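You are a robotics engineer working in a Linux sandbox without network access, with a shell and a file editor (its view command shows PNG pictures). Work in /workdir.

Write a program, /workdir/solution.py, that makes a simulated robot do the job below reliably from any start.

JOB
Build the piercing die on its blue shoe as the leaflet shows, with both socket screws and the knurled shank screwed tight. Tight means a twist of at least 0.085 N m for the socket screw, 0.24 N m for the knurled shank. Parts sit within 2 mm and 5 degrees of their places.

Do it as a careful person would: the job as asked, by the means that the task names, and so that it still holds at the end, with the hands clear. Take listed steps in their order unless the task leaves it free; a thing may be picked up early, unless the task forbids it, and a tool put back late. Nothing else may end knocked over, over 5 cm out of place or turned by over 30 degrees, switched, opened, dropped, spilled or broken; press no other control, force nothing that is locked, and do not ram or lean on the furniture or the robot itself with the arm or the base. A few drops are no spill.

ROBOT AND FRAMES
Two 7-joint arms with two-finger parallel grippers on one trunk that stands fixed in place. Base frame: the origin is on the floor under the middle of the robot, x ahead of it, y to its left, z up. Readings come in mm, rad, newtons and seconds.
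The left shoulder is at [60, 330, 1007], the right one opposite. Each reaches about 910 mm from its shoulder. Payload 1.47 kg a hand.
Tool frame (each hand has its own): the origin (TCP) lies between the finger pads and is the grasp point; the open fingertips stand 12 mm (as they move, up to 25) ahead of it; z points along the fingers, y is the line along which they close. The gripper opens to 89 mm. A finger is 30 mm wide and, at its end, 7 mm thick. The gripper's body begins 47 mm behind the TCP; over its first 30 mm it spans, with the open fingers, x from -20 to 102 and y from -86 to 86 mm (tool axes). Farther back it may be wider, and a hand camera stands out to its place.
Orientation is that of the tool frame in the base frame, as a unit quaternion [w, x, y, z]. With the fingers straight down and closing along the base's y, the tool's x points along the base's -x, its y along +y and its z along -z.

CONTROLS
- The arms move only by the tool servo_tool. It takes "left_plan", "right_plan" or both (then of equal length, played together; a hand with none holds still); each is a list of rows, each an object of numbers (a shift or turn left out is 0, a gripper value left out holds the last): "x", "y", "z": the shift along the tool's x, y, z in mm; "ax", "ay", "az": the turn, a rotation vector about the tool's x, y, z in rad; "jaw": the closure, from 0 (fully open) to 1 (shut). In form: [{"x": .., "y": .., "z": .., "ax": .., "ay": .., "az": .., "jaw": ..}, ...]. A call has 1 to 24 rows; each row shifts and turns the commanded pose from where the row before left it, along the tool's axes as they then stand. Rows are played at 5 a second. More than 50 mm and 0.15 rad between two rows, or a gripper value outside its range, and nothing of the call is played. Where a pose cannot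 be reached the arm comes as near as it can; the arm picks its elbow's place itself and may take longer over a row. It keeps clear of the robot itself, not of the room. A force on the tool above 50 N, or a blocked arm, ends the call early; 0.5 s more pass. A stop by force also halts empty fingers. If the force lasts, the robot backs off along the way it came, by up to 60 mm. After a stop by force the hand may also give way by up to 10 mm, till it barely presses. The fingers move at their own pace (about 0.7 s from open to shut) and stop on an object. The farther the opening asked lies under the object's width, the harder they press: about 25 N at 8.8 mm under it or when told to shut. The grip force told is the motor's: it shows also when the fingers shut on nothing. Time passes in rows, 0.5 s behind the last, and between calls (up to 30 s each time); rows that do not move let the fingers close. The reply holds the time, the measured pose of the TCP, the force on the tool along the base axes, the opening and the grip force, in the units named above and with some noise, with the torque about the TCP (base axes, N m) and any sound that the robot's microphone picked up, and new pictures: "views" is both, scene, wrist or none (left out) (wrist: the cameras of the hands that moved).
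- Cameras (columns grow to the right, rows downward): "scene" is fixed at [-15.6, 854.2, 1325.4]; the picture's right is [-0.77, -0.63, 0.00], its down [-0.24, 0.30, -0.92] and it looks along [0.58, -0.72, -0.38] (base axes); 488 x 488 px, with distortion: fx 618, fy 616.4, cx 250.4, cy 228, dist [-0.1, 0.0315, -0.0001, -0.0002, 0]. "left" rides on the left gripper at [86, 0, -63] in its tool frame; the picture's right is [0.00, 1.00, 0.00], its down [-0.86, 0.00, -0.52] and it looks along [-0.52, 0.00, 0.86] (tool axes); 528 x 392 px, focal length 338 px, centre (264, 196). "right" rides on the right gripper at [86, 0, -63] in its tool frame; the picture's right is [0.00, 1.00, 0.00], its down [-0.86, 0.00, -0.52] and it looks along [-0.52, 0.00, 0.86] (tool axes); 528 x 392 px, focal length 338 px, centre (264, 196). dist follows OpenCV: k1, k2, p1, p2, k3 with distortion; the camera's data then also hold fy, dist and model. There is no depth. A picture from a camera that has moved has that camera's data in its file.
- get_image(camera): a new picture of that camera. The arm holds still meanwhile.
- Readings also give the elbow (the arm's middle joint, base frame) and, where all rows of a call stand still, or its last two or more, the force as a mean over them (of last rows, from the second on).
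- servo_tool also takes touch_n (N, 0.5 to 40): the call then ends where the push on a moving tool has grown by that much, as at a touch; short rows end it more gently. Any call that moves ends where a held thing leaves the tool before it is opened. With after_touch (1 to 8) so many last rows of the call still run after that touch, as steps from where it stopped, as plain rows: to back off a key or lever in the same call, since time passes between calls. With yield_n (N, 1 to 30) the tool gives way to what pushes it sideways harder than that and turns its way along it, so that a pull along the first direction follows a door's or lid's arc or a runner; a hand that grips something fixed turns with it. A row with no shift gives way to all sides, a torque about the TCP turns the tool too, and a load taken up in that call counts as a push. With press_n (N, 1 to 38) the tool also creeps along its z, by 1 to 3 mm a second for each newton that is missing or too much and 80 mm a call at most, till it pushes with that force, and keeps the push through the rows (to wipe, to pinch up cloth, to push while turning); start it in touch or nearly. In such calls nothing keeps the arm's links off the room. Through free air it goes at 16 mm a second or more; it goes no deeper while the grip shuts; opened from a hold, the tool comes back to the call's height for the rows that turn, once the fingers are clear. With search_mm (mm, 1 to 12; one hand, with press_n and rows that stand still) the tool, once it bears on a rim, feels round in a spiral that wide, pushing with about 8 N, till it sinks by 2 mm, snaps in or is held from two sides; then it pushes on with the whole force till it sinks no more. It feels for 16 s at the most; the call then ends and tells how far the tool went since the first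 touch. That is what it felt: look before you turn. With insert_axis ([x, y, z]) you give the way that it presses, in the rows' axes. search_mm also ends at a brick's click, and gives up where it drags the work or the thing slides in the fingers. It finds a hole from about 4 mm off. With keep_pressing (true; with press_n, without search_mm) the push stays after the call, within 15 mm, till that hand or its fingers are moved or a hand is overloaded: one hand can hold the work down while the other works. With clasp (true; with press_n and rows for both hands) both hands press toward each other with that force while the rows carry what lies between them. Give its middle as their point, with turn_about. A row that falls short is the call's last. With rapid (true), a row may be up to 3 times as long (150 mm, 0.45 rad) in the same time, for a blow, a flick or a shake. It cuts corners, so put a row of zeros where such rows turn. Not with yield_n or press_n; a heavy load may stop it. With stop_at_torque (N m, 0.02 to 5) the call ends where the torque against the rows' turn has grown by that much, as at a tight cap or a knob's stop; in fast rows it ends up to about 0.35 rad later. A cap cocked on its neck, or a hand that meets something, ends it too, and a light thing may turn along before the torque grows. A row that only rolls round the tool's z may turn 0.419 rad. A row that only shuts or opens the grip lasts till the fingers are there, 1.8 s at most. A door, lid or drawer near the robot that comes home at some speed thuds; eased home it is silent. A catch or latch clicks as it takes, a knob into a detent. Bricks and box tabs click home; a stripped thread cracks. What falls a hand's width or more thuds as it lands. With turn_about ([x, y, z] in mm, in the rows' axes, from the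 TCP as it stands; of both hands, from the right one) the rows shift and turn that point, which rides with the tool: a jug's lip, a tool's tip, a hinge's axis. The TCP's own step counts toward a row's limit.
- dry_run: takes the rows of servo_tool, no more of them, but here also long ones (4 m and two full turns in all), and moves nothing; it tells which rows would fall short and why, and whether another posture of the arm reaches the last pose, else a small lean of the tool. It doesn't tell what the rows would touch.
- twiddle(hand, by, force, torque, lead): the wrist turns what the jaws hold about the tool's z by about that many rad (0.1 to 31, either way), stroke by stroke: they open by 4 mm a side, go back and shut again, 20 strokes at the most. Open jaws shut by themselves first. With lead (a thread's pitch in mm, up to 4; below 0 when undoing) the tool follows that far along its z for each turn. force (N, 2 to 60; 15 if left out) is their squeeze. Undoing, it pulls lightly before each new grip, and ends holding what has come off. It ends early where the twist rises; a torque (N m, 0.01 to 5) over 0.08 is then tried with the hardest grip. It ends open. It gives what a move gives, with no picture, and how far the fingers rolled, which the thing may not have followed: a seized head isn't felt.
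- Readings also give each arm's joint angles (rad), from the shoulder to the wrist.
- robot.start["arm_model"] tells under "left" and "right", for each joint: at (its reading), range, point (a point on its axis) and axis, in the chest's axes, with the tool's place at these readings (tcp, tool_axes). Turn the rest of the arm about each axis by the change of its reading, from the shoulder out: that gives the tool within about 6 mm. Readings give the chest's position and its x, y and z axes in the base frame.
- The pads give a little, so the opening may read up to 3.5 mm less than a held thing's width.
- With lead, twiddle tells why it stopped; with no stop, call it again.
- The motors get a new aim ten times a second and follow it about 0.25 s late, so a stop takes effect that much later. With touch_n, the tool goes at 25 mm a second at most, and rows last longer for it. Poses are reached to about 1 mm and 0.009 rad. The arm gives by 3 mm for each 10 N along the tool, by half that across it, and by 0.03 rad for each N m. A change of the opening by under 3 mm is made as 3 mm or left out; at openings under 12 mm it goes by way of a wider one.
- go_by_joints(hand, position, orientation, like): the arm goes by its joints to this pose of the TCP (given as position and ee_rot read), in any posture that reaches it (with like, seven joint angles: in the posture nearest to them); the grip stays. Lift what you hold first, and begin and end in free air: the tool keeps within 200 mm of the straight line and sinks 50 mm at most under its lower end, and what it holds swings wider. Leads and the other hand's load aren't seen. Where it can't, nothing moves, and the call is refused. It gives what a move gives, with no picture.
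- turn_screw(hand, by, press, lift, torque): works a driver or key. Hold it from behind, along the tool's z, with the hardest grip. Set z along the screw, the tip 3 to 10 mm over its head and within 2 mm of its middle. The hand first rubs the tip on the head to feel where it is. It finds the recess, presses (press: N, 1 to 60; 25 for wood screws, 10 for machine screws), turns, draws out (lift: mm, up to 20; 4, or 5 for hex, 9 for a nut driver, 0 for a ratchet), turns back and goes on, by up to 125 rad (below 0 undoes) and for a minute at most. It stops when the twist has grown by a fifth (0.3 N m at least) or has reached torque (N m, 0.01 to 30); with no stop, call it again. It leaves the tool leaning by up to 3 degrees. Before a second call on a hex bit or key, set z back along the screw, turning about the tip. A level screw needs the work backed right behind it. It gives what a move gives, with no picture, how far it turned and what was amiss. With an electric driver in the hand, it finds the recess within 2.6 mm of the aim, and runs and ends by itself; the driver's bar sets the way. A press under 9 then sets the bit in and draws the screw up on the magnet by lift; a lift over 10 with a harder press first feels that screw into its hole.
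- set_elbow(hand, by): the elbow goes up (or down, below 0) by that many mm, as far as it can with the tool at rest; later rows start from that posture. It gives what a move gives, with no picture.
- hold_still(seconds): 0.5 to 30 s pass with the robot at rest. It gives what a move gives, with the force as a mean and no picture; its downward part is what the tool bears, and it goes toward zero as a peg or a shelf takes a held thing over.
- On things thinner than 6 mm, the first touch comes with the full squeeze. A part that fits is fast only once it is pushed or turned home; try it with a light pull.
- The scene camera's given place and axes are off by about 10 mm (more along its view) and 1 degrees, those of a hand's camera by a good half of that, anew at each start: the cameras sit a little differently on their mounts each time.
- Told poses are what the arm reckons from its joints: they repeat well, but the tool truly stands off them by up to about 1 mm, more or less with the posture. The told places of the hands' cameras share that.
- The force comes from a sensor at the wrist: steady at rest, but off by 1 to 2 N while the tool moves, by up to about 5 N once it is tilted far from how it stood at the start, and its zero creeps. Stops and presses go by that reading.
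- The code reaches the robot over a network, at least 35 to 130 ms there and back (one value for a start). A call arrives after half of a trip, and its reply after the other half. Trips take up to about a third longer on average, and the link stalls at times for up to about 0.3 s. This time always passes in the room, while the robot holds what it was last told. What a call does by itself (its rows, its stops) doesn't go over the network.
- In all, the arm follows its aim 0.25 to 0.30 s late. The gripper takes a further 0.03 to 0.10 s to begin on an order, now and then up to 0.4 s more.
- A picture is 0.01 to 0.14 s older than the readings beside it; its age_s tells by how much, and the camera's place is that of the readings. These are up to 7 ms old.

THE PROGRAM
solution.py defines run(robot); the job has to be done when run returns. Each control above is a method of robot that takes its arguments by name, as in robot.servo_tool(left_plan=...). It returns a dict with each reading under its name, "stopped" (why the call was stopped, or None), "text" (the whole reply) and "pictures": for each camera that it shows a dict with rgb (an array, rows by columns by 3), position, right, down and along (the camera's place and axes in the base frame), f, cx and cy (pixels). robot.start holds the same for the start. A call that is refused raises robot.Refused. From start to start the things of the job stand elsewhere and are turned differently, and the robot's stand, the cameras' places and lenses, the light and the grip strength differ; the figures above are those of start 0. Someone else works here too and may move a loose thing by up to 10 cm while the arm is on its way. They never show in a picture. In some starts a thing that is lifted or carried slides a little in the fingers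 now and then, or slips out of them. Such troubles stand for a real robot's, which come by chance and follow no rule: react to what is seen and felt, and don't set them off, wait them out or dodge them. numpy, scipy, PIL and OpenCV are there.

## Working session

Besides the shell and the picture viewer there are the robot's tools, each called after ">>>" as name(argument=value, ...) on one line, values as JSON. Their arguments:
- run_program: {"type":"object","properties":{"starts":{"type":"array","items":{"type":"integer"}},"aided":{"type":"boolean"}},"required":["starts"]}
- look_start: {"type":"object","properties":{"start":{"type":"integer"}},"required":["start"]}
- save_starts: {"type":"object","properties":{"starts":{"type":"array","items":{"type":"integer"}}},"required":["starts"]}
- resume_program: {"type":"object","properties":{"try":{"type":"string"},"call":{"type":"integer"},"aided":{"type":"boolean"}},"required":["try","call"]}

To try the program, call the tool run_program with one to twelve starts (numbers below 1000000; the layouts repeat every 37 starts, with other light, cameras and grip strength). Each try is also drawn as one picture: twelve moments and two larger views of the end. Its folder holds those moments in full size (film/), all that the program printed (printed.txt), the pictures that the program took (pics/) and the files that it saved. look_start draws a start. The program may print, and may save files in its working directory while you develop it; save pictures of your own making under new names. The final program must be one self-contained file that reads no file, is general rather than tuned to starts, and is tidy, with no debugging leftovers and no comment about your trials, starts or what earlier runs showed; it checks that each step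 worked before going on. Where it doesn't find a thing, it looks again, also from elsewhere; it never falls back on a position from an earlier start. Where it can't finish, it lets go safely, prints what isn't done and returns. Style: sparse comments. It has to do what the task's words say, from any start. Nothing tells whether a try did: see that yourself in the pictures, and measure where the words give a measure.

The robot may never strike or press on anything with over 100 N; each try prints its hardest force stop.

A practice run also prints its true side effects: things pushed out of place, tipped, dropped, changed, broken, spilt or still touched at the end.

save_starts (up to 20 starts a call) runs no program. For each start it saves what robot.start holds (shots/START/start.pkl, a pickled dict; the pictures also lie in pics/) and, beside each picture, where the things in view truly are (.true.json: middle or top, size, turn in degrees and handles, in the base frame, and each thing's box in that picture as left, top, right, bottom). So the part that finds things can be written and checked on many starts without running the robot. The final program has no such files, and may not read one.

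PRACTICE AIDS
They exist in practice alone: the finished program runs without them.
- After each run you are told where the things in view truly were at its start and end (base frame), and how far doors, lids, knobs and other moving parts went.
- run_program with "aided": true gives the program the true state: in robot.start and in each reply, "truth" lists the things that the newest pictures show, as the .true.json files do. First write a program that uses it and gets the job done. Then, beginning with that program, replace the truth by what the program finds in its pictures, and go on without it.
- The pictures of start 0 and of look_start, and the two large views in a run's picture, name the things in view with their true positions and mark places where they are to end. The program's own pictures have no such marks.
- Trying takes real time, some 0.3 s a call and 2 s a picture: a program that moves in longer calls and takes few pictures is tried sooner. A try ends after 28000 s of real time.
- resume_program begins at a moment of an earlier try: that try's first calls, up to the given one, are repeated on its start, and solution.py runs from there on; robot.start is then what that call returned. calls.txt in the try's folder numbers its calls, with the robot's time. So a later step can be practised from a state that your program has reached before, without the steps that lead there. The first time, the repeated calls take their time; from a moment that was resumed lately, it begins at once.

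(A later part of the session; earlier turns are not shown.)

>>> run_program(starts=[77,78,79,80,81,82,83,84,85,86,87,88])

```text
start 77: the program ran to its end; ended at 1033 s after 427 calls; force stops 0; side effects: none; picture: runs/028_start77/film.png
truly, at the start (base frame, mm): die block middle [553.0, 158.0, 747.0], turned -75.0 degrees; stripper bridge middle [565.0, -271.0, 746.0], turned -100.0 degrees; punch plate middle [821.0, 77.0, 758.0], turned -93.0 degrees; backing plate middle [858.0, -197.0, 757.0], turned -92.0 degrees; guide pillar middle [718.0, 251.0, 796.0], turned -78.0 degrees; die spring middle [626.0, 38.0, 765.0], turned -80.0 degrees; steel dowel middle [658.0, 244.0, 768.0], turned -78.0 degrees; die bush middle [625.0, -25.0, 747.0], turned -60.0 degrees; piercing punch middle [670.0, -264.0, 765.0], turned -96.0 degrees; guide pillar middle [734.0, 172.0, 796.0], turned -78.0 degrees; die spring middle [530.0, -64.0, 765.0], turned -83.0 degrees; steel dowel middle [667.0, 199.0, 768.0], turned -78.0 degrees; die bush middle [579.0, -130.0, 747.0], turned -80.0 degrees; piercing punch middle [665.0, -309.0, 765.0], turned -96.0 degrees; socket screw middle [660.0, -354.0, 765.0], turned -96.0 degrees; socket screw middle [719.0, -360.0, 765.0], turned -96.0 degrees
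truly, at the end (base frame, mm): die block middle [710.0, -50.0, 769.0], turned -90.0 degrees; stripper bridge middle [710.0, -50.0, 783.0], turned -90.0 degrees; punch plate middle [710.0, -50.0, 817.0], turned -91.0 degrees; backing plate middle [710.0, -50.0, 826.0], turned -91.0 degrees; guide pillar middle [711.0, 35.0, 796.0], turned -77.0 degrees; die spring middle [711.0, 35.0, 787.0], turned -80.0 degrees; piercing punch middle [711.0, -31.0, 803.0], turned -86.0 degrees; guide pillar middle [709.0, -135.0, 796.0], turned -90.0 degrees; die spring middle [709.0, -135.0, 787.0], turned -83.0 degrees; piercing punch middle [710.0, -69.0, 803.0], turned -103.0 degrees; knurled shank middle [710.0, -50.0, 848.0], turned -80.0 degrees; hex key middle [727.0, -286.0, 802.0], turned -96.0 degrees; pin block middle [697.0, 206.0, 751.0], turned -78.0 degrees; pin block middle [694.0, -313.0, 767.0], turned -96.0 degrees; die shoe middle [710.0, -50.0, 751.0], turned -90.0 degrees

start 78: the program ran to its end; ended at 1072 s after 450 calls; force stops 0; side effects: none; picture: runs/028_start78/film.png
truly, at the start (base frame, mm): die block middle [618.0, 146.0, 747.0], turned -88.0 degrees; stripper bridge middle [536.0, -274.0, 746.0], turned -95.0 degrees; punch plate middle [858.0, 114.0, 758.0], turned -97.0 degrees; backing plate middle [884.0, -129.0, 757.0], turned -79.0 degrees; guide pillar middle [753.0, 256.0, 796.0], turned -96.0 degrees; die spring middle [545.0, -85.0, 765.0], turned -80.0 degrees; steel dowel middle [694.0, 267.0, 768.0], turned -96.0 degrees; die bush middle [591.0, -22.0, 747.0], turned -111.0 degrees; piercing punch middle [674.0, -275.0, 765.0], turned -64.0 degrees; guide pillar middle [745.0, 176.0, 796.0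], turned -96.0 degrees; die spring middle [558.0, -132.0, 765.0], turned -104.0 degrees; steel dowel middle [689.0, 222.0, 768.0], turned -96.0 degrees; die bush middle [629.0, -119.0, 747.0], turned -107.0 degrees; piercing punch middle [694.0, -315.0, 765.0], turned -64.0 degrees; socket screw middle [714.0, -356.0, 765.0], turned -64.0 degrees; socket screw middle [768.0, -329.0, 765.0], turned -64.0 degrees
truly, at the end (base frame, mm): die block middle [710.0, -50.0, 769.0], turned -90.0 degrees; stripper bridge middle [710.0, -50.0, 783.0], turned -89.0 degrees; punch plate middle [710.0, -49.0, 817.0], turned -91.0 degrees; backing plate middle [710.0, -50.0, 826.0], turned -91.0 degrees; guide pillar middle [711.0, 35.0, 796.0], turned -91.0 degrees; die spring middle [711.0, 36.0, 787.0], turned -79.0 degrees; guide pillar middle [709.0, -135.0, 796.0], turned -121.0 degrees; die spring middle [709.0, -135.0, 787.0], turned -104.0 degrees; knurled shank middle [710.0, -49.0, 848.0], turned -95.0 degrees; hex key middle [735.0, -262.0, 802.0], turned -64.0 degrees; pin block middle [718.0, 219.0, 751.0], turned -96.0 degrees; pin block middle [721.0, -302.0, 767.0], turned -64.0 degrees; die shoe middle [710.0, -50.0, 751.0], turned -90.0 degrees

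start 79: the program ran to its end; ended at 1057 s after 425 calls; force stops 0; side effects: none; picture: runs/028_start79/film.png
truly, at the start (base frame, mm): die block middle [548.0, 144.0, 747.0], turned -96.0 degrees; stripper bridge middle [550.0, -285.0, 746.0], turned -80.0 degrees; punch plate middle [871.0, 104.0, 758.0], turned -84.0 degrees; backing plate middle [817.0, -126.0, 757.0], turned -97.0 degrees; guide pillar middle [739.0, 254.0, 796.0], turned -95.0 degrees; die spring middle [583.0, 52.0, 765.0], turned -102.0 degrees; steel dowel middle [680.0, 264.0, 768.0], turned -95.0 degrees; die bush middle [636.0, 14.0, 747.0], turned -103.0 degrees; piercing punch middle [665.0, -270.0, 765.0], turned -93.0 degrees; guide pillar middle [732.0, 174.0, 796.0], turned -95.0 degrees; die spring middle [686.0, -207.0, 765.0], turned -83.0 degrees; die bush middle [589.0, -138.0, 747.0], turned -118.0 degrees; piercing punch middle [662.0, -315.0, 765.0], turned -93.0 degrees; socket screw middle [660.0, -360.0, 765.0], turned -93.0 degrees; socket screw middle [720.0, -363.0, 765.0], turned -93.0 degrees; knurled shank middle [672.0, 174.0, 780.0], turned -95.0 degrees
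truly, at the end (base frame, mm): die block middle [710.0, -49.0, 769.0], turned -90.0 degrees; stripper bridge middle [710.0, -50.0, 783.0], turned 91.0 degrees; punch plate middle [710.0, -49.0, 817.0], turned -90.0 degrees; backing plate middle [710.0, -50.0, 826.0], turned -90.0 degrees; guide pillar middle [710.0, 35.0, 796.0], turned -91.0 degrees; die spring middle [711.0, -135.0, 787.0], turned -105.0 degrees; guide pillar middle [710.0, -135.0, 796.0], turned -105.0 degrees; die spring middle [710.0, 35.0, 787.0], turned -83.0 degrees; steel dowel middle [722.0, -96.0, 769.0], turned -91.0 degrees; socket screw middle [722.0, -4.0, 776.0], turned -92.0 degrees; knurled shank middle [710.0, -49.0, 848.0], turned -101.0 degrees; hex key middle [724.0, -288.0, 802.0], turned -93.0 degrees; pin block middle [706.0, 216.0, 751.0], turned -95.0 degrees; pin block middle [692.0, -316.0, 767.0], turned -93.0 degrees; die shoe middle [710.0, -50.0, 751.0], turned -90.0 degrees

start 80: the program ran to its end; ended at 1081 s after 457 calls; force stops 0; side effects: none; picture: runs/028_start80/film.png
truly, at the start (base frame, mm): die block middle [573.0, 176.0, 747.0], turned -110.0 degrees; stripper bridge middle [547.0, -276.0, 746.0], turned -101.0 degrees; punch plate middle [882.0, 83.0, 758.0], turned -85.0 degrees; backing plate middle [822.0, -173.0, 757.0], turned -99.0 degrees; guide pillar middle [756.0, 192.0, 796.0], turned -115.0 degrees; die spring middle [552.0, -5.0, 765.0], turned -56.0 degrees; steel dowel middle [704.0, 222.0, 768.0], turned -115.0 degrees; die bush middle [613.0, -31.0, 747.0], turned -83.0 degrees; piercing punch middle [684.0, -252.0, 765.0], turned -98.0 degrees; guide pillar middle [722.0, 120.0, 796.0],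 turned -115.0 degrees; die spring middle [606.0, -171.0, 765.0], turned -79.0 degrees; steel dowel middle [685.0, 182.0, 768.0], turned -115.0 degrees; die bush middle [590.0, -84.0, 747.0], turned -98.0 degrees; piercing punch middle [678.0, -297.0, 765.0], turned -98.0 degrees; socket screw middle [672.0, -341.0, 765.0], turned -98.0 degrees; socket screw middle [732.0, -349.0, 765.0], turned -98.0 degrees
truly, at the end (base frame, mm): die block middle [710.0, -50.0, 769.0], turned -90.0 degrees; stripper bridge middle [710.0, -50.0, 783.0], turned -90.0 degrees; punch plate middle [710.0, -50.0, 817.0], turned -90.0 degrees; backing plate middle [710.0, -49.0, 826.0], turned -90.0 degrees; guide pillar middle [710.0, 36.0, 796.0], turned -122.0 degrees; die spring middle [711.0, 36.0, 787.0], turned -55.0 degrees; guide pillar middle [710.0, -134.0, 796.0], turned -134.0 degrees; die spring middle [711.0, -135.0, 787.0], turned -77.0 degrees; steel dowel middle [722.0, -96.0, 768.0], turned -124.0 degrees; socket screw middle [722.0, -4.0, 776.0], turned -101.0 degrees; knurled shank middle [710.0, -50.0, 848.0], turned -124.0 degrees; hex key middle [742.0, -275.0, 802.0], turned -98.0 degrees; pin block middle [712.0, 169.0, 751.0], turned -115.0 degrees; pin block middle [708.0, -301.0, 767.0], turned -98.0 degrees; die shoe middle [710.0, -50.0, 751.0], turned -90.0 degrees

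start 81: the program ran to its end; ended at 1014 s after 407 calls; force stops 0; side effects: none; picture: runs/028_start81/film.png
truly, at the start (base frame, mm): die block middle [574.0, 172.0, 747.0], turned -64.0 degrees; stripper bridge middle [580.0, -297.0, 746.0], turned -111.0 degrees; punch plate middle [849.0, 113.0, 758.0], turned -103.0 degrees; backing plate middle [861.0, -209.0, 757.0], turned -83.0 degrees; guide pillar middle [731.0, 232.0, 796.0], turned -83.0 degrees; die spring middle [531.0, -84.0, 765.0], turned -118.0 degrees; steel dowel middle [671.0, 230.0, 768.0], turned -83.0 degrees; die bush middle [570.0, 22.0, 747.0], turned -106.0 degrees; piercing punch middle [690.0, -233.0, 765.0], turned -73.0 degrees; guide pillar middle [740.0, 153.0, 796.0], turned -83.0 degrees; die spring middle [567.0, -161.0, 765.0], turned -98.0 degrees; steel dowel middle [676.0, 186.0, 768.0], turned -83.0 degrees; die bush middle [569.0, -14.0, 747.0], turned -67.0 degrees; piercing punch middle [703.0, -276.0, 765.0], turned -73.0 degrees; socket screw middle [716.0, -319.0, 765.0], turned -73.0 degrees; socket screw middle [774.0, -301.0, 765.0], turned -73.0 degrees
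truly, at the end (base frame, mm): die block middle [709.0, -50.0, 769.0], turned -90.0 degrees; stripper bridge middle [709.0, -50.0, 783.0], turned -89.0 degrees; punch plate middle [709.0, -50.0, 817.0], turned -90.0 degrees; backing plate middle [709.0, -50.0, 826.0], turned -90.0 degrees; guide pillar middle [709.0, 35.0, 796.0], turned -92.0 degrees; die spring middle [710.0, -135.0, 787.0], turned -117.0 degrees; piercing punch middle [709.0, -31.0, 803.0], turned -78.0 degrees; guide pillar middle [710.0, -135.0, 796.0], turned -103.0 degrees; die spring middle [709.0, 35.0, 787.0], turned -97.0 degrees; steel dowel middle [722.0, -96.0, 768.0], turned -101.0 degrees; piercing punch middle [709.0, -69.0, 803.0], turned -79.0 degrees; socket screw middle [722.0, -4.0, 776.0], turned -152.0 degrees; knurled shank middle [709.0, -50.0, 848.0], turned -96.0 degrees; hex key middle [751.0, -231.0, 802.0], turned -75.0 degrees; pin block middle [705.0, 189.0, 751.0], turned -83.0 degrees; pin block middle [730.0, -268.0, 767.0], turned -75.0 degrees

start 82: the program ran to its end; ended at 986 s after 407 calls; force stops 0; side effects: none; picture: runs/028_start82/film.png
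truly, at the start (base frame, mm): die block middle [537.0, 86.0, 747.0], turned -89.0 degrees; stripper bridge middle [578.0, -236.0, 746.0], turned -54.0 degrees; punch plate middle [866.0, 53.0, 758.0], turned -103.0 degrees; backing plate middle [817.0, -202.0, 757.0], turned -82.0 degrees; guide pillar middle [706.0, 213.0, 796.0], turned -71.0 degrees; die spring middle [620.0, 47.0, 765.0], turned -85.0 degrees; steel dowel middle [647.0, 198.0, 768.0], turned -71.0 degrees; die bush middle [617.0, -2.0, 747.0], turned -64.0 degrees; piercing punch middle [668.0, -225.0, 765.0], turned -90.0 degrees; guide pillar middle [732.0, 138.0, 796.0], turned -71.0 degrees; die spring middle [540.0, -83.0, 765.0], turned -108.0 degrees; steel dowel middle [662.0, 156.0, 768.0], turned -71.0 degrees; die bush middle [634.0, -113.0, 747.0], turned -67.0 degrees; piercing punch middle [669.0, -270.0, 765.0], turned -90.0 degrees; socket screw middle [669.0, -315.0, 765.0], turned -90.0 degrees; socket screw middle [729.0, -315.0, 765.0], turned -90.0 degrees
truly, at the end (base frame, mm): die block middle [710.0, -50.0, 769.0], turned -90.0 degrees; stripper bridge middle [710.0, -50.0, 783.0], turned 91.0 degrees; punch plate middle [710.0, -50.0, 817.0], turned -90.0 degrees; backing plate middle [710.0, -50.0, 826.0], turned -90.0 degrees; guide pillar middle [710.0, 35.0, 796.0], turned -78.0 degrees; die spring middle [710.0, -135.0, 787.0], turned -115.0 degrees; piercing punch middle [710.0, -31.0, 803.0], turned -87.0 degrees; guide pillar middle [710.0, -135.0, 796.0], turned -90.0 degrees; die spring middle [710.0, 36.0, 787.0], turned -108.0 degrees; piercing punch middle [710.0, -69.0, 803.0], turned -88.0 degrees; socket screw middle [722.0, -4.0, 776.0],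 turned -91.0 degrees; knurled shank middle [710.0, -50.0, 848.0], turned -85.0 degrees; hex key middle [729.0, -240.0, 802.0], turned -89.0 degrees; pin block middle [690.0, 165.0, 751.0], turned -71.0 degrees; pin block middle [699.0, -271.0, 767.0], turned -89.0 degrees; die shoe middle [710.0, -50.0, 751.0], turned -90.0 degrees

start 83: the program ran to its end; ended at 1115 s after 434 calls; force stops 0; side effects: none; picture: runs/028_start83/film.png
truly, at the start (base frame, mm): die block middle [569.0, 170.0, 747.0], turned -92.0 degrees; stripper bridge middle [576.0, -280.0, 746.0], turned -77.0 degrees; punch plate middle [876.0, 94.0, 758.0], turned -99.0 degrees; backing plate middle [844.0, -174.0, 757.0], turned -98.0 degrees; guide pillar middle [717.0, 265.0, 796.0], turned -76.0 degrees; die spring middle [607.0, 24.0, 765.0], turned -119.0 degrees; steel dowel middle [657.0, 256.0, 768.0], turned -76.0 degrees; die bush middle [602.0, -152.0, 747.0], turned -119.0 degrees; piercing punch middle [676.0, -272.0, 765.0], turned -88.0 degrees; guide pillar middle [736.0, 188.0, 796.0], turned -76.0 degrees; die spring middle [662.0, -195.0, 765.0], turned -98.0 degrees; steel dowel middle [668.0, 212.0, 768.0], turned -76.0 degrees; die bush middle [604.0, -113.0, 747.0], turned -77.0 degrees; piercing punch middle [677.0, -317.0, 765.0], turned -88.0 degrees; socket screw middle [679.0, -362.0, 765.0], turned -88.0 degrees; socket screw middle [739.0, -360.0, 765.0], turned -88.0 degrees
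truly, at the end (base frame, mm): die block middle [709.0, -50.0, 769.0], turned -90.0 degrees; stripper bridge middle [709.0, -50.0, 783.0], turned 90.0 degrees; punch plate middle [709.0, -51.0, 817.0], turned -91.0 degrees; backing plate middle [709.0, -51.0, 826.0], turned -91.0 degrees; guide pillar middle [710.0, 34.0, 796.0], turned -77.0 degrees; die spring middle [708.0, -136.0, 787.0], turned -123.0 degrees; piercing punch middle [709.0, -32.0, 803.0], turned -92.0 degrees; guide pillar middle [708.0, -136.0, 796.0], turned -89.0 degrees; die spring middle [710.0, 35.0, 787.0], turned -98.0 degrees; steel dowel middle [721.0, -96.0, 768.0], turned -79.0 degrees; piercing punch middle [709.0, -70.0, 803.0], turned -79.0 degrees; socket screw middle [721.0, -4.0, 776.0], turned -96.0 degrees; socket screw middle [697.0, -96.0, 776.0], turned -97.0 degrees; knurled shank middle [709.0, -51.0, 848.0], turned -80.0 degrees; hex key middle [736.0, -285.0, 802.0], turned -88.0 degrees; pin block middle [697.0, 219.0, 751.0], turned -76.0 degrees

start 84: the program ran to its end; ended at 1006 s after 404 calls; force stops 0; side effects: none; picture: runs/028_start84/film.png
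truly, at the start (base frame, mm): die block middle [557.0, 196.0, 747.0], turned -69.0 degrees; stripper bridge middle [557.0, -247.0, 746.0], turned -114.0 degrees; punch plate middle [829.0, 134.0, 758.0], turned -94.0 degrees; backing plate middle [813.0, -225.0, 757.0], turned -98.0 degrees; guide pillar middle [739.0, 255.0, 796.0], turned -107.0 degrees; die spring middle [585.0, 28.0, 765.0], turned -115.0 degrees; steel dowel middle [683.0, 277.0, 768.0], turned -107.0 degrees; die bush middle [585.0, -114.0, 747.0], turned -117.0 degrees; piercing punch middle [657.0, -209.0, 765.0], turned -99.0 degrees; guide pillar middle [716.0, 178.0, 796.0], turned -107.0 degrees; die spring middle [530.0, -54.0, 765.0], turned -89.0 degrees; steel dowel middle [670.0, 234.0, 768.0], turned -107.0 degrees; die bush middle [599.0, -20.0, 747.0], turned -82.0 degrees; piercing punch middle [650.0, -254.0, 765.0], turned -99.0 degrees; socket screw middle [644.0, -298.0, 765.0], turned -99.0 degrees; socket screw middle [703.0, -307.0, 765.0], turned -99.0 degrees
truly, at the end (base frame, mm): die block middle [709.0, -50.0, 769.0], turned -89.0 degrees; stripper bridge middle [709.0, -50.0, 783.0], turned -89.0 degrees; punch plate middle [709.0, -51.0, 817.0], turned -91.0 degrees; backing plate middle [709.0, -51.0, 826.0], turned -91.0 degrees; guide pillar middle [709.0, 35.0, 796.0], turned -102.0 degrees; die spring middle [709.0, 35.0, 787.0], turned -115.0 degrees; piercing punch middle [709.0, -31.0, 803.0], turned -95.0 degrees; guide pillar middle [709.0, -135.0, 796.0], turned -121.0 degrees; die spring middle [709.0, -135.0, 787.0], turned -89.0 degrees; piercing punch middle [709.0, -69.0, 803.0], turned -103.0 degrees; socket screw middle [720.0, -3.0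, 776.0], turned -108.0 degrees; knurled shank middle [709.0, -51.0, 848.0], turned -107.0 degrees; hex key middle [713.0, -233.0, 802.0], turned -99.0 degrees; pin block middle [679.0, -258.0, 767.0], turned -100.0 degrees; pin block middle [698.0, 225.0, 751.0], turned -106.0 degrees; die shoe middle [709.0, -50.0, 751.0], turned -89.0 degrees

start 85: the program ran to its end; ended at 956 s after 407 calls; force stops 0; side effects: none; picture: runs/028_start85/film.png
truly, at the start (base frame, mm): die block middle [574.0, 164.0, 747.0], turned -102.0 degrees; stripper bridge middle [594.0, -276.0, 746.0], turned -107.0 degrees; punch plate middle [850.0, 95.0, 758.0], turned -94.0 degrees; backing plate middle [820.0, -224.0, 757.0], turned -88.0 degrees; guide pillar middle [725.0, 249.0, 796.0], turned -68.0 degrees; die spring middle [561.0, 55.0, 765.0], turned -110.0 degrees; steel dowel middle [668.0, 232.0, 768.0], turned -68.0 degrees; die bush middle [623.0, -33.0, 747.0], turned -108.0 degrees; piercing punch middle [686.0, -227.0, 765.0], turned -92.0 degrees; guide pillar middle [755.0, 175.0, 796.0], turned -68.0 degrees; die spring middle [540.0, -138.0, 765.0], turned -73.0 degrees; steel dowel middle [684.0, 190.0, 768.0], turned -68.0 degrees; die bush middle [578.0, -91.0, 747.0], turned -59.0 degrees; piercing punch middle [685.0, -272.0, 765.0], turned -92.0 degrees; socket screw middle [683.0, -317.0, 765.0], turned -92.0 degrees; socket screw middle [743.0, -319.0, 765.0], turned -92.0 degrees
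truly, at the end (base frame, mm): die block middle [710.0, -50.0, 769.0], turned -90.0 degrees; stripper bridge middle [710.0, -50.0, 783.0], turned -90.0 degrees; punch plate middle [710.0, -50.0, 817.0], turned -91.0 degrees; backing plate middle [710.0, -50.0, 826.0], turned -91.0 degrees; guide pillar middle [710.0, 36.0, 796.0], turned -75.0 degrees; die spring middle [710.0, -135.0, 787.0], turned -109.0 degrees; piercing punch middle [710.0, -31.0, 803.0], turned -84.0 degrees; guide pillar middle [709.0, -135.0, 796.0], turned -90.0 degrees; die spring middle [711.0, 36.0, 787.0], turned -73.0 degrees; steel dowel middle [722.0, -96.0, 769.0], turned -79.0 degrees; piercing punch middle [710.0, -69.0, 803.0], turned -89.0 degrees; socket screw middle [722.0, -4.0, 776.0], turned -95.0 degrees; knurled shank middle [710.0, -50.0, 848.0], turned -78.0 degrees; hex key middle [746.0, -244.0, 802.0], turned -92.0 degrees; pin block middle [712.0, 201.0, 751.0], turned -68.0 degrees; pin block middle [715.0, -273.0, 767.0], turned -92.0 degrees

start 86: the program ran to its end; ended at 970 s after 403 calls; force stops 0; side effects: none; picture: runs/028_start86/film.png
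truly, at the start (base frame, mm): die block middle [579.0, 198.0, 747.0], turned -78.0 degrees; stripper bridge middle [589.0, -287.0, 746.0], turned -95.0 degrees; punch plate middle [863.0, 60.0, 758.0], turned -89.0 degrees; backing plate middle [816.0, -213.0, 757.0], turned -83.0 degrees; guide pillar middle [720.0, 231.0, 796.0], turned -69.0 degrees; die spring middle [528.0, -80.0, 765.0], turned -79.0 degrees; steel dowel middle [662.0, 215.0, 768.0], turned -69.0 degrees; die bush middle [556.0, 13.0, 747.0], turned -66.0 degrees; piercing punch middle [653.0, -259.0, 765.0], turned -90.0 degrees; guide pillar middle [748.0, 156.0, 796.0], turned -69.0 degrees; die spring middle [615.0, -179.0, 765.0], turned -74.0 degrees; steel dowel middle [678.0, 172.0, 768.0], turned -69.0 degrees; die bush middle [592.0, -39.0, 747.0], turned -78.0 degrees; piercing punch middle [653.0, -304.0, 765.0], turned -90.0 degrees; socket screw middle [653.0, -349.0, 765.0], turned -90.0 degrees; socket screw middle [713.0, -349.0, 765.0], turned -90.0 degrees
truly, at the end (base frame, mm): die block middle [710.0, -50.0, 769.0], turned -90.0 degrees; stripper bridge middle [710.0, -50.0, 783.0], turned -89.0 degrees; punch plate middle [710.0, -50.0, 817.0], turned -90.0 degrees; backing plate middle [710.0, -50.0, 826.0], turned -90.0 degrees; guide pillar middle [710.0, 35.0, 796.0], turned -75.0 degrees; die spring middle [710.0, -135.0, 787.0], turned -80.0 degrees; piercing punch middle [710.0, -31.0, 803.0], turned -82.0 degrees; guide pillar middle [710.0, -135.0, 796.0], turned -90.0 degrees; die spring middle [710.0, 35.0, 787.0], turned -73.0 degrees; steel dowel middle [722.0, -96.0, 769.0], turned -78.0 degrees; piercing punch middle [710.0, -69.0, 803.0], turned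 -95.0 degrees; socket screw middle [722.0, -4.0, 776.0], turned -95.0 degrees; knurled shank middle [710.0, -50.0, 848.0], turned -78.0 degrees; hex key middle [713.0, -274.0, 802.0], turned -90.0 degrees; pin block middle [705.0, 183.0, 751.0], turned -69.0 degrees; pin block middle [683.0, -304.0, 767.0], turned -90.0 degrees

start 87: the program ran to its end; ended at 1072 s after 441 calls; force stops 0; side effects: none; picture: runs/028_start87/film.png
truly, at the start (base frame, mm): die block middle [584.0, 208.0, 747.0], turned -95.0 degrees; stripper bridge middle [576.0, -283.0, 746.0], turned -99.0 degrees; punch plate middle [862.0, 63.0, 758.0], turned -98.0 degrees; backing plate middle [800.0, -166.0, 757.0], turned -89.0 degrees; guide pillar middle [725.0, 226.0, 796.0], turned -75.0 degrees; die spring middle [583.0, 30.0, 765.0], turned -116.0 degrees; steel dowel middle [666.0, 215.0, 768.0], turned -75.0 degrees; die bush middle [549.0, -25.0, 747.0], turned -125.0 degrees; piercing punch middle [647.0, -246.0, 765.0], turned -82.0 degrees; guide pillar middle [747.0, 149.0, 796.0], turned -75.0 degrees; die spring middle [568.0, -132.0, 765.0], turned -72.0 degrees; steel dowel middle [678.0, 172.0, 768.0], turned -75.0 degrees; die bush middle [630.0, -27.0, 747.0], turned -72.0 degrees; piercing punch middle [654.0, -290.0, 765.0], turned -82.0 degrees; socket screw middle [660.0, -335.0, 765.0], turned -82.0 degrees; socket screw middle [720.0, -326.0, 765.0], turned -82.0 degrees
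truly, at the end (base frame, mm): die block middle [710.0, -49.0, 769.0], turned -90.0 degrees; stripper bridge middle [710.0, -49.0, 783.0], turned -90.0 degrees; punch plate middle [711.0, -50.0, 817.0], turned -91.0 degrees; backing plate middle [711.0, -50.0, 826.0], turned -91.0 degrees; guide pillar middle [711.0, 35.0, 796.0], turned -77.0 degrees; die spring middle [710.0, -135.0, 787.0], turned -147.0 degrees; guide pillar middle [710.0, -135.0, 796.0], turned -109.0 degrees; die spring middle [711.0, 35.0, 787.0], turned -71.0 degrees; socket screw middle [722.0, -4.0, 776.0], turned -86.0 degrees; knurled shank middle [711.0, -50.0, 848.0], turned -80.0 degrees; hex key middle [709.0, -252.0, 802.0], turned -82.0 degrees; pin block middle [684.0, -286.0, 767.0], turned -82.0 degrees; pin block middle [707.0, 180.0, 751.0], turned -75.0 degrees; die shoe middle [710.0, -50.0, 751.0], turned -90.0 degrees; plate rest middle [802.0, -185.0, 746.0], turned -92.0 degrees
Trying again: the bush slipped out of the fingers.
Trying again: the pillar is held badly.

start 88: the program ran to its end; ended at 1887 s after 720 calls; force stops 12, the hardest at 66 N; side effects: none; picture: runs/028_start88/film.png
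truly, at the start (base frame, mm): die block middle [561.0, 169.0, 747.0], turned -90.0 degrees; stripper bridge middle [588.0, -260.0, 746.0], turned -91.0 degrees; punch plate middle [871.0, 69.0, 758.0], turned -79.0 degrees; backing plate middle [846.0, -163.0, 757.0], turned -97.0 degrees; guide pillar middle [724.0, 216.0, 796.0], turned -90.0 degrees; die spring middle [583.0, 46.0, 765.0], turned -99.0 degrees; steel dowel middle [664.0, 221.0, 768.0], turned -90.0 degrees; die bush middle [609.0, -18.0, 747.0], turned -85.0 degrees; piercing punch middle [658.0, -278.0, 765.0], turned -55.0 degrees; guide pillar middle [724.0, 136.0, 796.0], turned -90.0 degrees; die spring middle [556.0, -161.0, 765.0], turned -81.0 degrees; steel dowel middle [664.0, 176.0, 768.0], turned -90.0 degrees; die bush middle [559.0, -6.0, 747.0], turned -74.0 degrees; piercing punch middle [684.0, -315.0, 765.0], turned -55.0 degrees; socket screw middle [709.0, -352.0, 765.0], turned -55.0 degrees; socket screw middle [759.0, -318.0, 765.0], turned -55.0 degrees
truly, at the end (base frame, mm): die block middle [710.0, -49.0, 769.0], turned -90.0 degrees; stripper bridge middle [710.0, -50.0, 783.0], turned -89.0 degrees; punch plate middle [710.0, -50.0, 817.0], turned -90.0 degrees; backing plate middle [754.0, -491.0, 744.0], turned -113.0 degrees; guide pillar middle [710.0, 35.0, 796.0], turned -90.0 degrees; die spring middle [711.0, 35.0, 787.0], turned -99.0 degrees; piercing punch middle [648.0, -140.0, 756.0], turned -123.0 degrees; guide pillar middle [710.0, -134.0, 796.0], turned -105.0 degrees; die spring middle [710.0, -134.0, 787.0], turned -80.0 degrees; piercing punch middle [710.0, -30.0, 803.0], turned -124.0 degrees; knurled shank middle [664.0, 131.0, 780.0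], turned -90.0 degrees; hex key middle [588.0, -156.0, 802.0], turned -167.0 degrees; pin block middle [545.0, -159.0, 767.0], turned -131.0 degrees; pin block middle [694.0, 176.0, 751.0], turned -90.0 degrees; die shoe middle [710.0, -50.0, 751.0], turned -90.0 degrees
Trying again: the fingers met something beside the screw.
Trying again: the punch slipped out of the fingers.
Trying again: the right arm cannot get there.
Trying again: the punch could not be taken.
Trying again: the left arm cannot get there.
Trying again: the left arm cannot get there.
Trying again: the left arm cannot get there.
Stopped: the left arm cannot get there. Not done: punch, backing plate, shank.
```

```bash
cd /workdir/dev; python3 brief.py 028_start87 028_start88
```

```text
== 028_start87
|tow backing plate 1 7.9 34 66 [ 743.89 -480.06 740.84] -109| |found backing plate [ 801.56 -166.18 757.75] [0.04 0.02 1. ] -89.5| |tow backing plate 1 8.1 34 66 [ 742.32 -479.66 740.84] -109| |found backing plate [ 740.12 -477.86 744.84] [0. 0. 1.] -106.3| |found rest [ 804.09 -183.11 747.34] [0. 0. 1.] -2.2| |rest [ 2.7 -16.77 0. ] -3| 
36 dowel left s0.65 
48 dowel left s0.63 
60 die block s0.87 
72 bush left < row 4 (left hand): the held thing left the tool; the commanded pose i> |TROUBLE the bush slipped out of the fingers| s0.00 |found bush [551.93 -24.53 748.34] [0. 0. 1.] 23.3| 
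83 bush left s0.82 
97 bush right S[-0.5 -0.4 8.9] s0.59 
112 stripper right s0.84 
123 screw right H[0.8 0.2° 0.37] s0.56 z4.2 
138 screw right s0.90 
  strokes left 60.0 14 . . . . . . . . . . . . 24T 28T 30T 
  strokes right 90.0 10 . . 157T . . . . . 32T 40T 
  strokes left 60.0 14 21T 23T 
  strokes right 90.0 10 2T 4T 
238 pillar left H[-1.3 -0.0° 0.49] s0.66 
253 pillar left H[-1.9 -3.9° 0.57] S[-1.4 -1.6 20.1] H[-21.0 -0.9° 0.40] S[2.9 -0.4 18.9] H[-20.0 -1.6° 0.63] |TROUBLE the pillar is held badly| s0.21 z4.5 s0.00 s0.00 |found pillar [638.2 321.28 790.84] [0. 0. 1.] -4.4| 
282 pillar left s0.69 
294 spring left s0.59 z7.5 
308 spring left H[-2.5 -1.4° 0.76] s0.67 z7.6 |tow punch plate 1 10 28 -1 [799.21 299.19 740.84] 116| s0.00 |found punch plate [783.79 292.19 745.84] [0. 0. 1.] -75.8| 
332 punch plate H[-4.3 -1.3° 0.76] s0.75 |found rest [865.75 80.02 747.34] [0. 0. 1.] -3.6| |rest [ 2.76 15.96 0. ] 4| 
350 punch right s0.72 
368 punch right s0.89 z3.8 
385 backing plate s0.88 
398 shank right s0.48 z8.0 
  strokes right 75.0 12 . . . . . . . . . 102T 13T 12T |end real 4487.88 cpu 67.58|
== 028_start88
|tow backing plate 1 8.1 37 54 [ 756.14 -492.64 739.62] -116| |found backing plate [ 753.96 -490.6 743.62] [0. 0. 1.] -113.2| |found rest [ 846.69 -164.38 746.12] [0. 0. 1.] -6.5| |rest [ 1.31 -1.86 0. ] 0| 
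32 dowel left s0.80 
47 dowel left s0.82 
58 die block s0.94 
72 bush left S[0.8 0.4 9.4] s0.84 
88 bush right s0.72 
104 stripper right s0.86 
115 screw right H[0.2 0.2° 0.49] s0.76 z4.1 
127 screw right s0.80 z4.3 
  strokes left 60.0 14 |TROUBLE the fingers met something beside the screw| 
  strokes left 60.0 14 . . . . . . . . . . . . 16T 20T 20T 
  strokes right 90.0 10 . . . . . . . . 12T 13T 13T 
  strokes left 60.0 14 20T 20T 
  strokes right 90.0 10 13T 15T 
229 pillar left s0.73 z3.3 
242 pillar left s0.81 
256 spring left s0.65 z7.7 
267 spring right s0.74 |tow punch plate 1 10 22 -1 [796.64 257.74 739.62] 116| < row 11 (left hand): the force on the tool passed its limit at 50 N (t> |pulled False [ 16.46 -48.34 1.29] [0.5 1. 5.3]| s0.00 |found punch plate [866.18 89.42 758.06] [0.01 0.01 1. ] -83.1| |tow punch plate 1 10 22 1 [804.55 282.34 739.62] 112| s0.00 |found punch plate [780.21 273.6 747.71] [-0.08 -0. 1. ] -80.0| 
297 punch plate s0.78 |found rest [847.56 114.07 746.12] [0. 0. 1.] -171.2| |rest [-23.81 44.6 0. ] -2| 
315 rest left |found rest [871.95 68.56 746.12] [0. 0. 1.] -169.1| |rest [ 0.58 -0.91 0. ] 0| 
327 punch right < row 5 (right hand): the held thing left the tool; the commanded pose > |TROUBLE the punch slipped out of the fingers| s0.35 s0.00 |found punch [ 666.27 -288.9 765.58] [ 0.54 -0.84 -0.03] 54.5| 
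337 punch none LOW plan punch none 
337 punch none LOW plan punch none |slide punch right [-48.98 75.51 0. ] 6.5 -57 51| s0.32 s0.00 |found punch [ 636.62 -234.57 766.75] [ 0.7 -0.71 0.09] -8.4| 
346 punch none LOW plan punch none 
346 punch none LOW plan punch none |slide punch left [-29.96 116.2 0. ] 6.5 -47 51| s0.12 z4.7 s0.00 |found punch [ 584.33 -156.39 745.77] [-0.03 -1. 0.06] -92.0| 
357 punch right < row 2 (right hand): the force on the tool passed its limit at 57 N (t> < row 9 (right hand): the force on the tool passed its limit at 50 N (t> < row 10 (right hand): the force on the tool passed its limit at 50 N (> |TROUBLE the right arm cannot get there| 
365 punch right s0.12 z7.5 s0.00 |found punch [ 576.3 -196.29 764.44] [0.04 0.16 0.99] 47.7| 
370 punch right H[0.9 -2.9° 0.40] d d d d d d d d d d d d d d d d d d P4.0 p p s0.72 
438 punch right s0.07 s0.00 z7.5 s0.63 s0.01 z4.5 s0.00 s0.76 s0.06 z8.3 s0.00 z4.5 s0.63 |found punch [ 649.46 -130.27 755.72] [ 0.49 -0.48 0.72] -37.7| 
459 punch none LOW plan punch none 
459 punch none LOW plan punch none |slide punch left [-42.74 42.11 0. ] 6.5 -45 50| s0.00 z4.5 s0.00 s0.00 s0.00 z7.5 s0.00 s0.59 |found punch [ 649.65 -132.06 755.32] [ 0.5 -0.49 0.72] -36.8| 
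471 punch none LOW plan punch none 
471 punch none LOW plan punch none |slide punch left [-42.7 42.15 0. ] 0 -30 28| s0.00 s0.00 s0.60 |found punch [ 649.9 -131.91 754.97] [ 0.5 -0.5 0.71] -38.9| 
481 punch none LOW plan punch none 
481 punch none LOW plan punch none |slide punch left [-42.28 42.57 0. ] 0 -30 38| s0.01 s0.00 s0.65 |found punch [ 649.65 -132.05 755.41] [ 0.49 -0.49 0.72] -37.3| 
489 punch none LOW plan punch none 
489 punch none LOW plan punch none |slide punch left [-42.72 42.13 0. ] 0 -30 50| s0.03 s0.00 s0.61 |found punch [ 649.67 -131.92 754.91] [ 0.51 -0.49 0.71] -39.2| 
499 punch none LOW plan punch none 
499 punch none LOW plan punch none |slide punch left [-43. 41.85 0. ] 6.5 -44 38| s0.05 z4.7 s0.00 s0.66 |found punch [ 649.61 -132.09 755.15] [ 0.49 -0.48 0.73] -36.7| 
509 punch none LOW plan punch none 
509 punch none LOW plan punch none |slide punch left [-42.71 42.14 0. ] 0 -15 18| s0.02 z4.5 s0.00 s0.54 |found punch [ 649.12 -131.96 757.11] [ 0.47 -0.47 0.75] -37.1| 
517 punch none LOW plan punch none 
517 punch none LOW plan punch none |slide punch left [-42.46 42.39 0. ] 6.5 -36 29| s0.06 s0.00 z4.5 s0.64 |found punch [ 649.83 -132.08 755.44] [ 0.49 -0.48 0.73] -37.4| 
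527 punch none LOW plan punch none 
527 punch none LOW plan punch none |slide punch left [-42.85 41.99 0. ] 0 -15 28| s0.06 s0.00 z7.5 s0.45 z3.6 |found punch [ 649.55 -132.05 755.95] [ 0.49 -0.48 0.73] -37.4| 
537 punch none LOW plan punch none 
537 punch none LOW plan punch none |slide punch left [-42.73 42.12 0. ] 6.5 -36 39| s0.00 z7.5 s0.00 z4.5 s0.64 |found punch [ 649.85 -132. 754.79] [ 0.5 -0.49 0.71] -38.7| |TROUBLE the punch could not be taken| 
545 punch none LOW plan punch none 
545 punch none LOW plan punch none |slide punch left [-42.77 42.08 0. ] 6.5 -45 50| s0.01 s0.00 s0.56 |found punch [ 649.58 -132.32 755.6 ] [ 0.49 -0.48 0.73] -35.0| 
555 punch none LOW plan punch none 
555 punch none LOW plan punch none |slide punch left [-42.73 42.12 0. ] 6.5 -36 30| s0.00 z7.5 s0.00 z4.5 s0.57 |found punch [ 649.71 -132.03 754.74] [ 0.5 -0.49 0.72] -37.0| 
565 punch none LOW plan punch none 
565 punch none LOW plan punch none |slide punch left [-42.74 42.11 0. ] 6.5 -45 38| s0.00 s0.00 s0.54 |found punch [ 652.94 -133.05 745.77] [ 0.78 -0.62 0.06] -38.7| 
573 punch none LOW plan punch none 
573 punch none LOW plan punch none |slide punch left [-46.84 37.5 0. ] 6.5 -37 54| < row 10 (left hand): the force on the tool passed its limit at 65 N (t> < row 10 (left hand): the force on the tool passed its limit at 66 N (t> < row 10 (left hand): the force on the tool passed its limit at 64 N (t> |TROUBLE the left arm cannot get there| 
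583 punch none LOW plan punch none 
583 punch none LOW plan punch none |slide punch left [-46.84 37.5 0. ] 6.5 -37 54| < row 10 (left hand): the force on the tool passed its limit at 65 N (t> < row 10 (left hand): the force on the tool passed its limit at 64 N (t> < row 10 (left hand): the force on the tool passed its limit at 62 N (t> |TROUBLE the left arm cannot get there| 
590 punch none LOW plan punch none 
590 punch none LOW plan punch none |slide punch left [-46.84 37.5 0. ] 6.5 -37 54| < row 10 (left hand): the force on the tool passed its limit at 66 N (t> < row 10 (left hand): the force on the tool passed its limit at 65 N (t> s0.04 z7.6 s0.00 s0.57 |found punch [ 649.76 -132.2 753.41] [ 0.51 -0.53 0.68] -39.9| 
607 punch none LOW plan punch none 
607 punch none LOW plan punch none |slide punch left [-41.67 43.17 0. ] 0 -30 28| s0.02 z7.4 s0.00 z7.5 s0.54 |found punch [ 649.68 -132.22 755.03] [ 0.5 -0.49 0.71] -36.7| 
617 punch none LOW plan punch none 
617 punch none LOW plan punch none |slide punch left [-42.56 42.29 0. ] 6.5 -45 50| s0.01 z4.5 s0.00 z7.5 s0.00 |found punch [ 649.26 -133.93 755.55] [ 0.51 -0.46 0.73] -35.3| 
626 punch none LOW plan punch none 
626 punch none LOW plan punch none |slide punch left [-44.34 40.43 0. ] 6.5 -42 38| s0.01 s0.00 s0.00 s0.08 z7.6 s0.00 z4.5 s0.89 |found punch [ 647.94 -139.62 755.41] [ 0.62 -0.28 0.73] -23.1| 
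638 punch none LOW plan punch none 
638 punch none LOW plan punch none |slide punch left [-36.5 16.37 0. ] 6.5 -24 18| s0.00 s0.00 s0.84 |found punch [ 647.92 -139.52 755.48] [ 0.62 -0.27 0.73] -18.3| 
648 punch none LOW plan punch none 
648 punch none LOW plan punch none |slide punch left [-36.62 16.1 0. ] 6.5 -24 28| s0.00 z4.5 s0.00 z7.5 s0.68 |found punch [ 648.03 -139.45 755.96] [ 0.63 -0.29 0.72] -20.0| 
656 punch right |vain [ 0.96 -0.23 23.96]| s0.00 z7.5 s0.00 z7.5 s0.61 |found punch [ 646.54 -139.53 758.2 ] [ 0.52 -0.27 0.81] -20.0| 
664 punch right |vain [ 0.37 0.83 20.71]| s0.00 z4.5 s0.00 s0.77 |found punch [ 648.06 -139.36 755.36] [ 0.62 -0.29 0.73] -19.8| 
672 punch none LOW plan punch none 
672 punch none LOW plan punch none |slide punch left [-54.35 25.43 0. ] 6.5 -25 38| s0.00 z7.5 s0.00 z7.5 s0.72 |found punch [ 648.06 -139.7 754.76] [ 0.64 -0.3 0.71] -19.7| 
684 punch none LOW plan punch none 
684 punch none LOW plan punch none |slide punch left [-54.23 25.68 0. ] 6.5 -25 50| < row 19 (left hand): the arm was blocked (hand on something outside); > < row 9 (left hand): the arm was blocked (hand on something outside); t> < row 9 (left hand): the arm was blocked (hand on something outside); t> |TROUBLE the left arm cannot get there| 
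692 punch none LOW plan punch none 
692 punch none LOW plan punch none |slide punch left [-54.23 25.68 0. ] 6.5 -25 28| s0.00 z7.5 s0.00 s0.62 |found punch [ 648.06 -139.5 755.31] [ 0.62 -0.29 0.73] -19.1| 
699 punch none LOW plan punch none 
699 punch none LOW plan punch none |slide punch left [-54.23 25.68 0. ] 6.5 -25 38| s0.00 z7.5 s0.00 z7.5 s0.71 |found punch [ 648.07 -139.54 755.05] [ 0.63 -0.3 0.71] -20.0| 
709 punch none LOW plan punch none 
709 punch none LOW plan punch none |slide punch left [-54.16 25.83 0. ] 6.5 -25 50| < row 19 (left hand): the arm was blocked (hand on something outside); > < row 9 (left hand): the arm was blocked (hand on something outside); t> < row 9 (left hand): the arm was blocked (hand on something outside); t> |TROUBLE the left arm cannot get there| |end real 6185.83 cpu 269.57|
```

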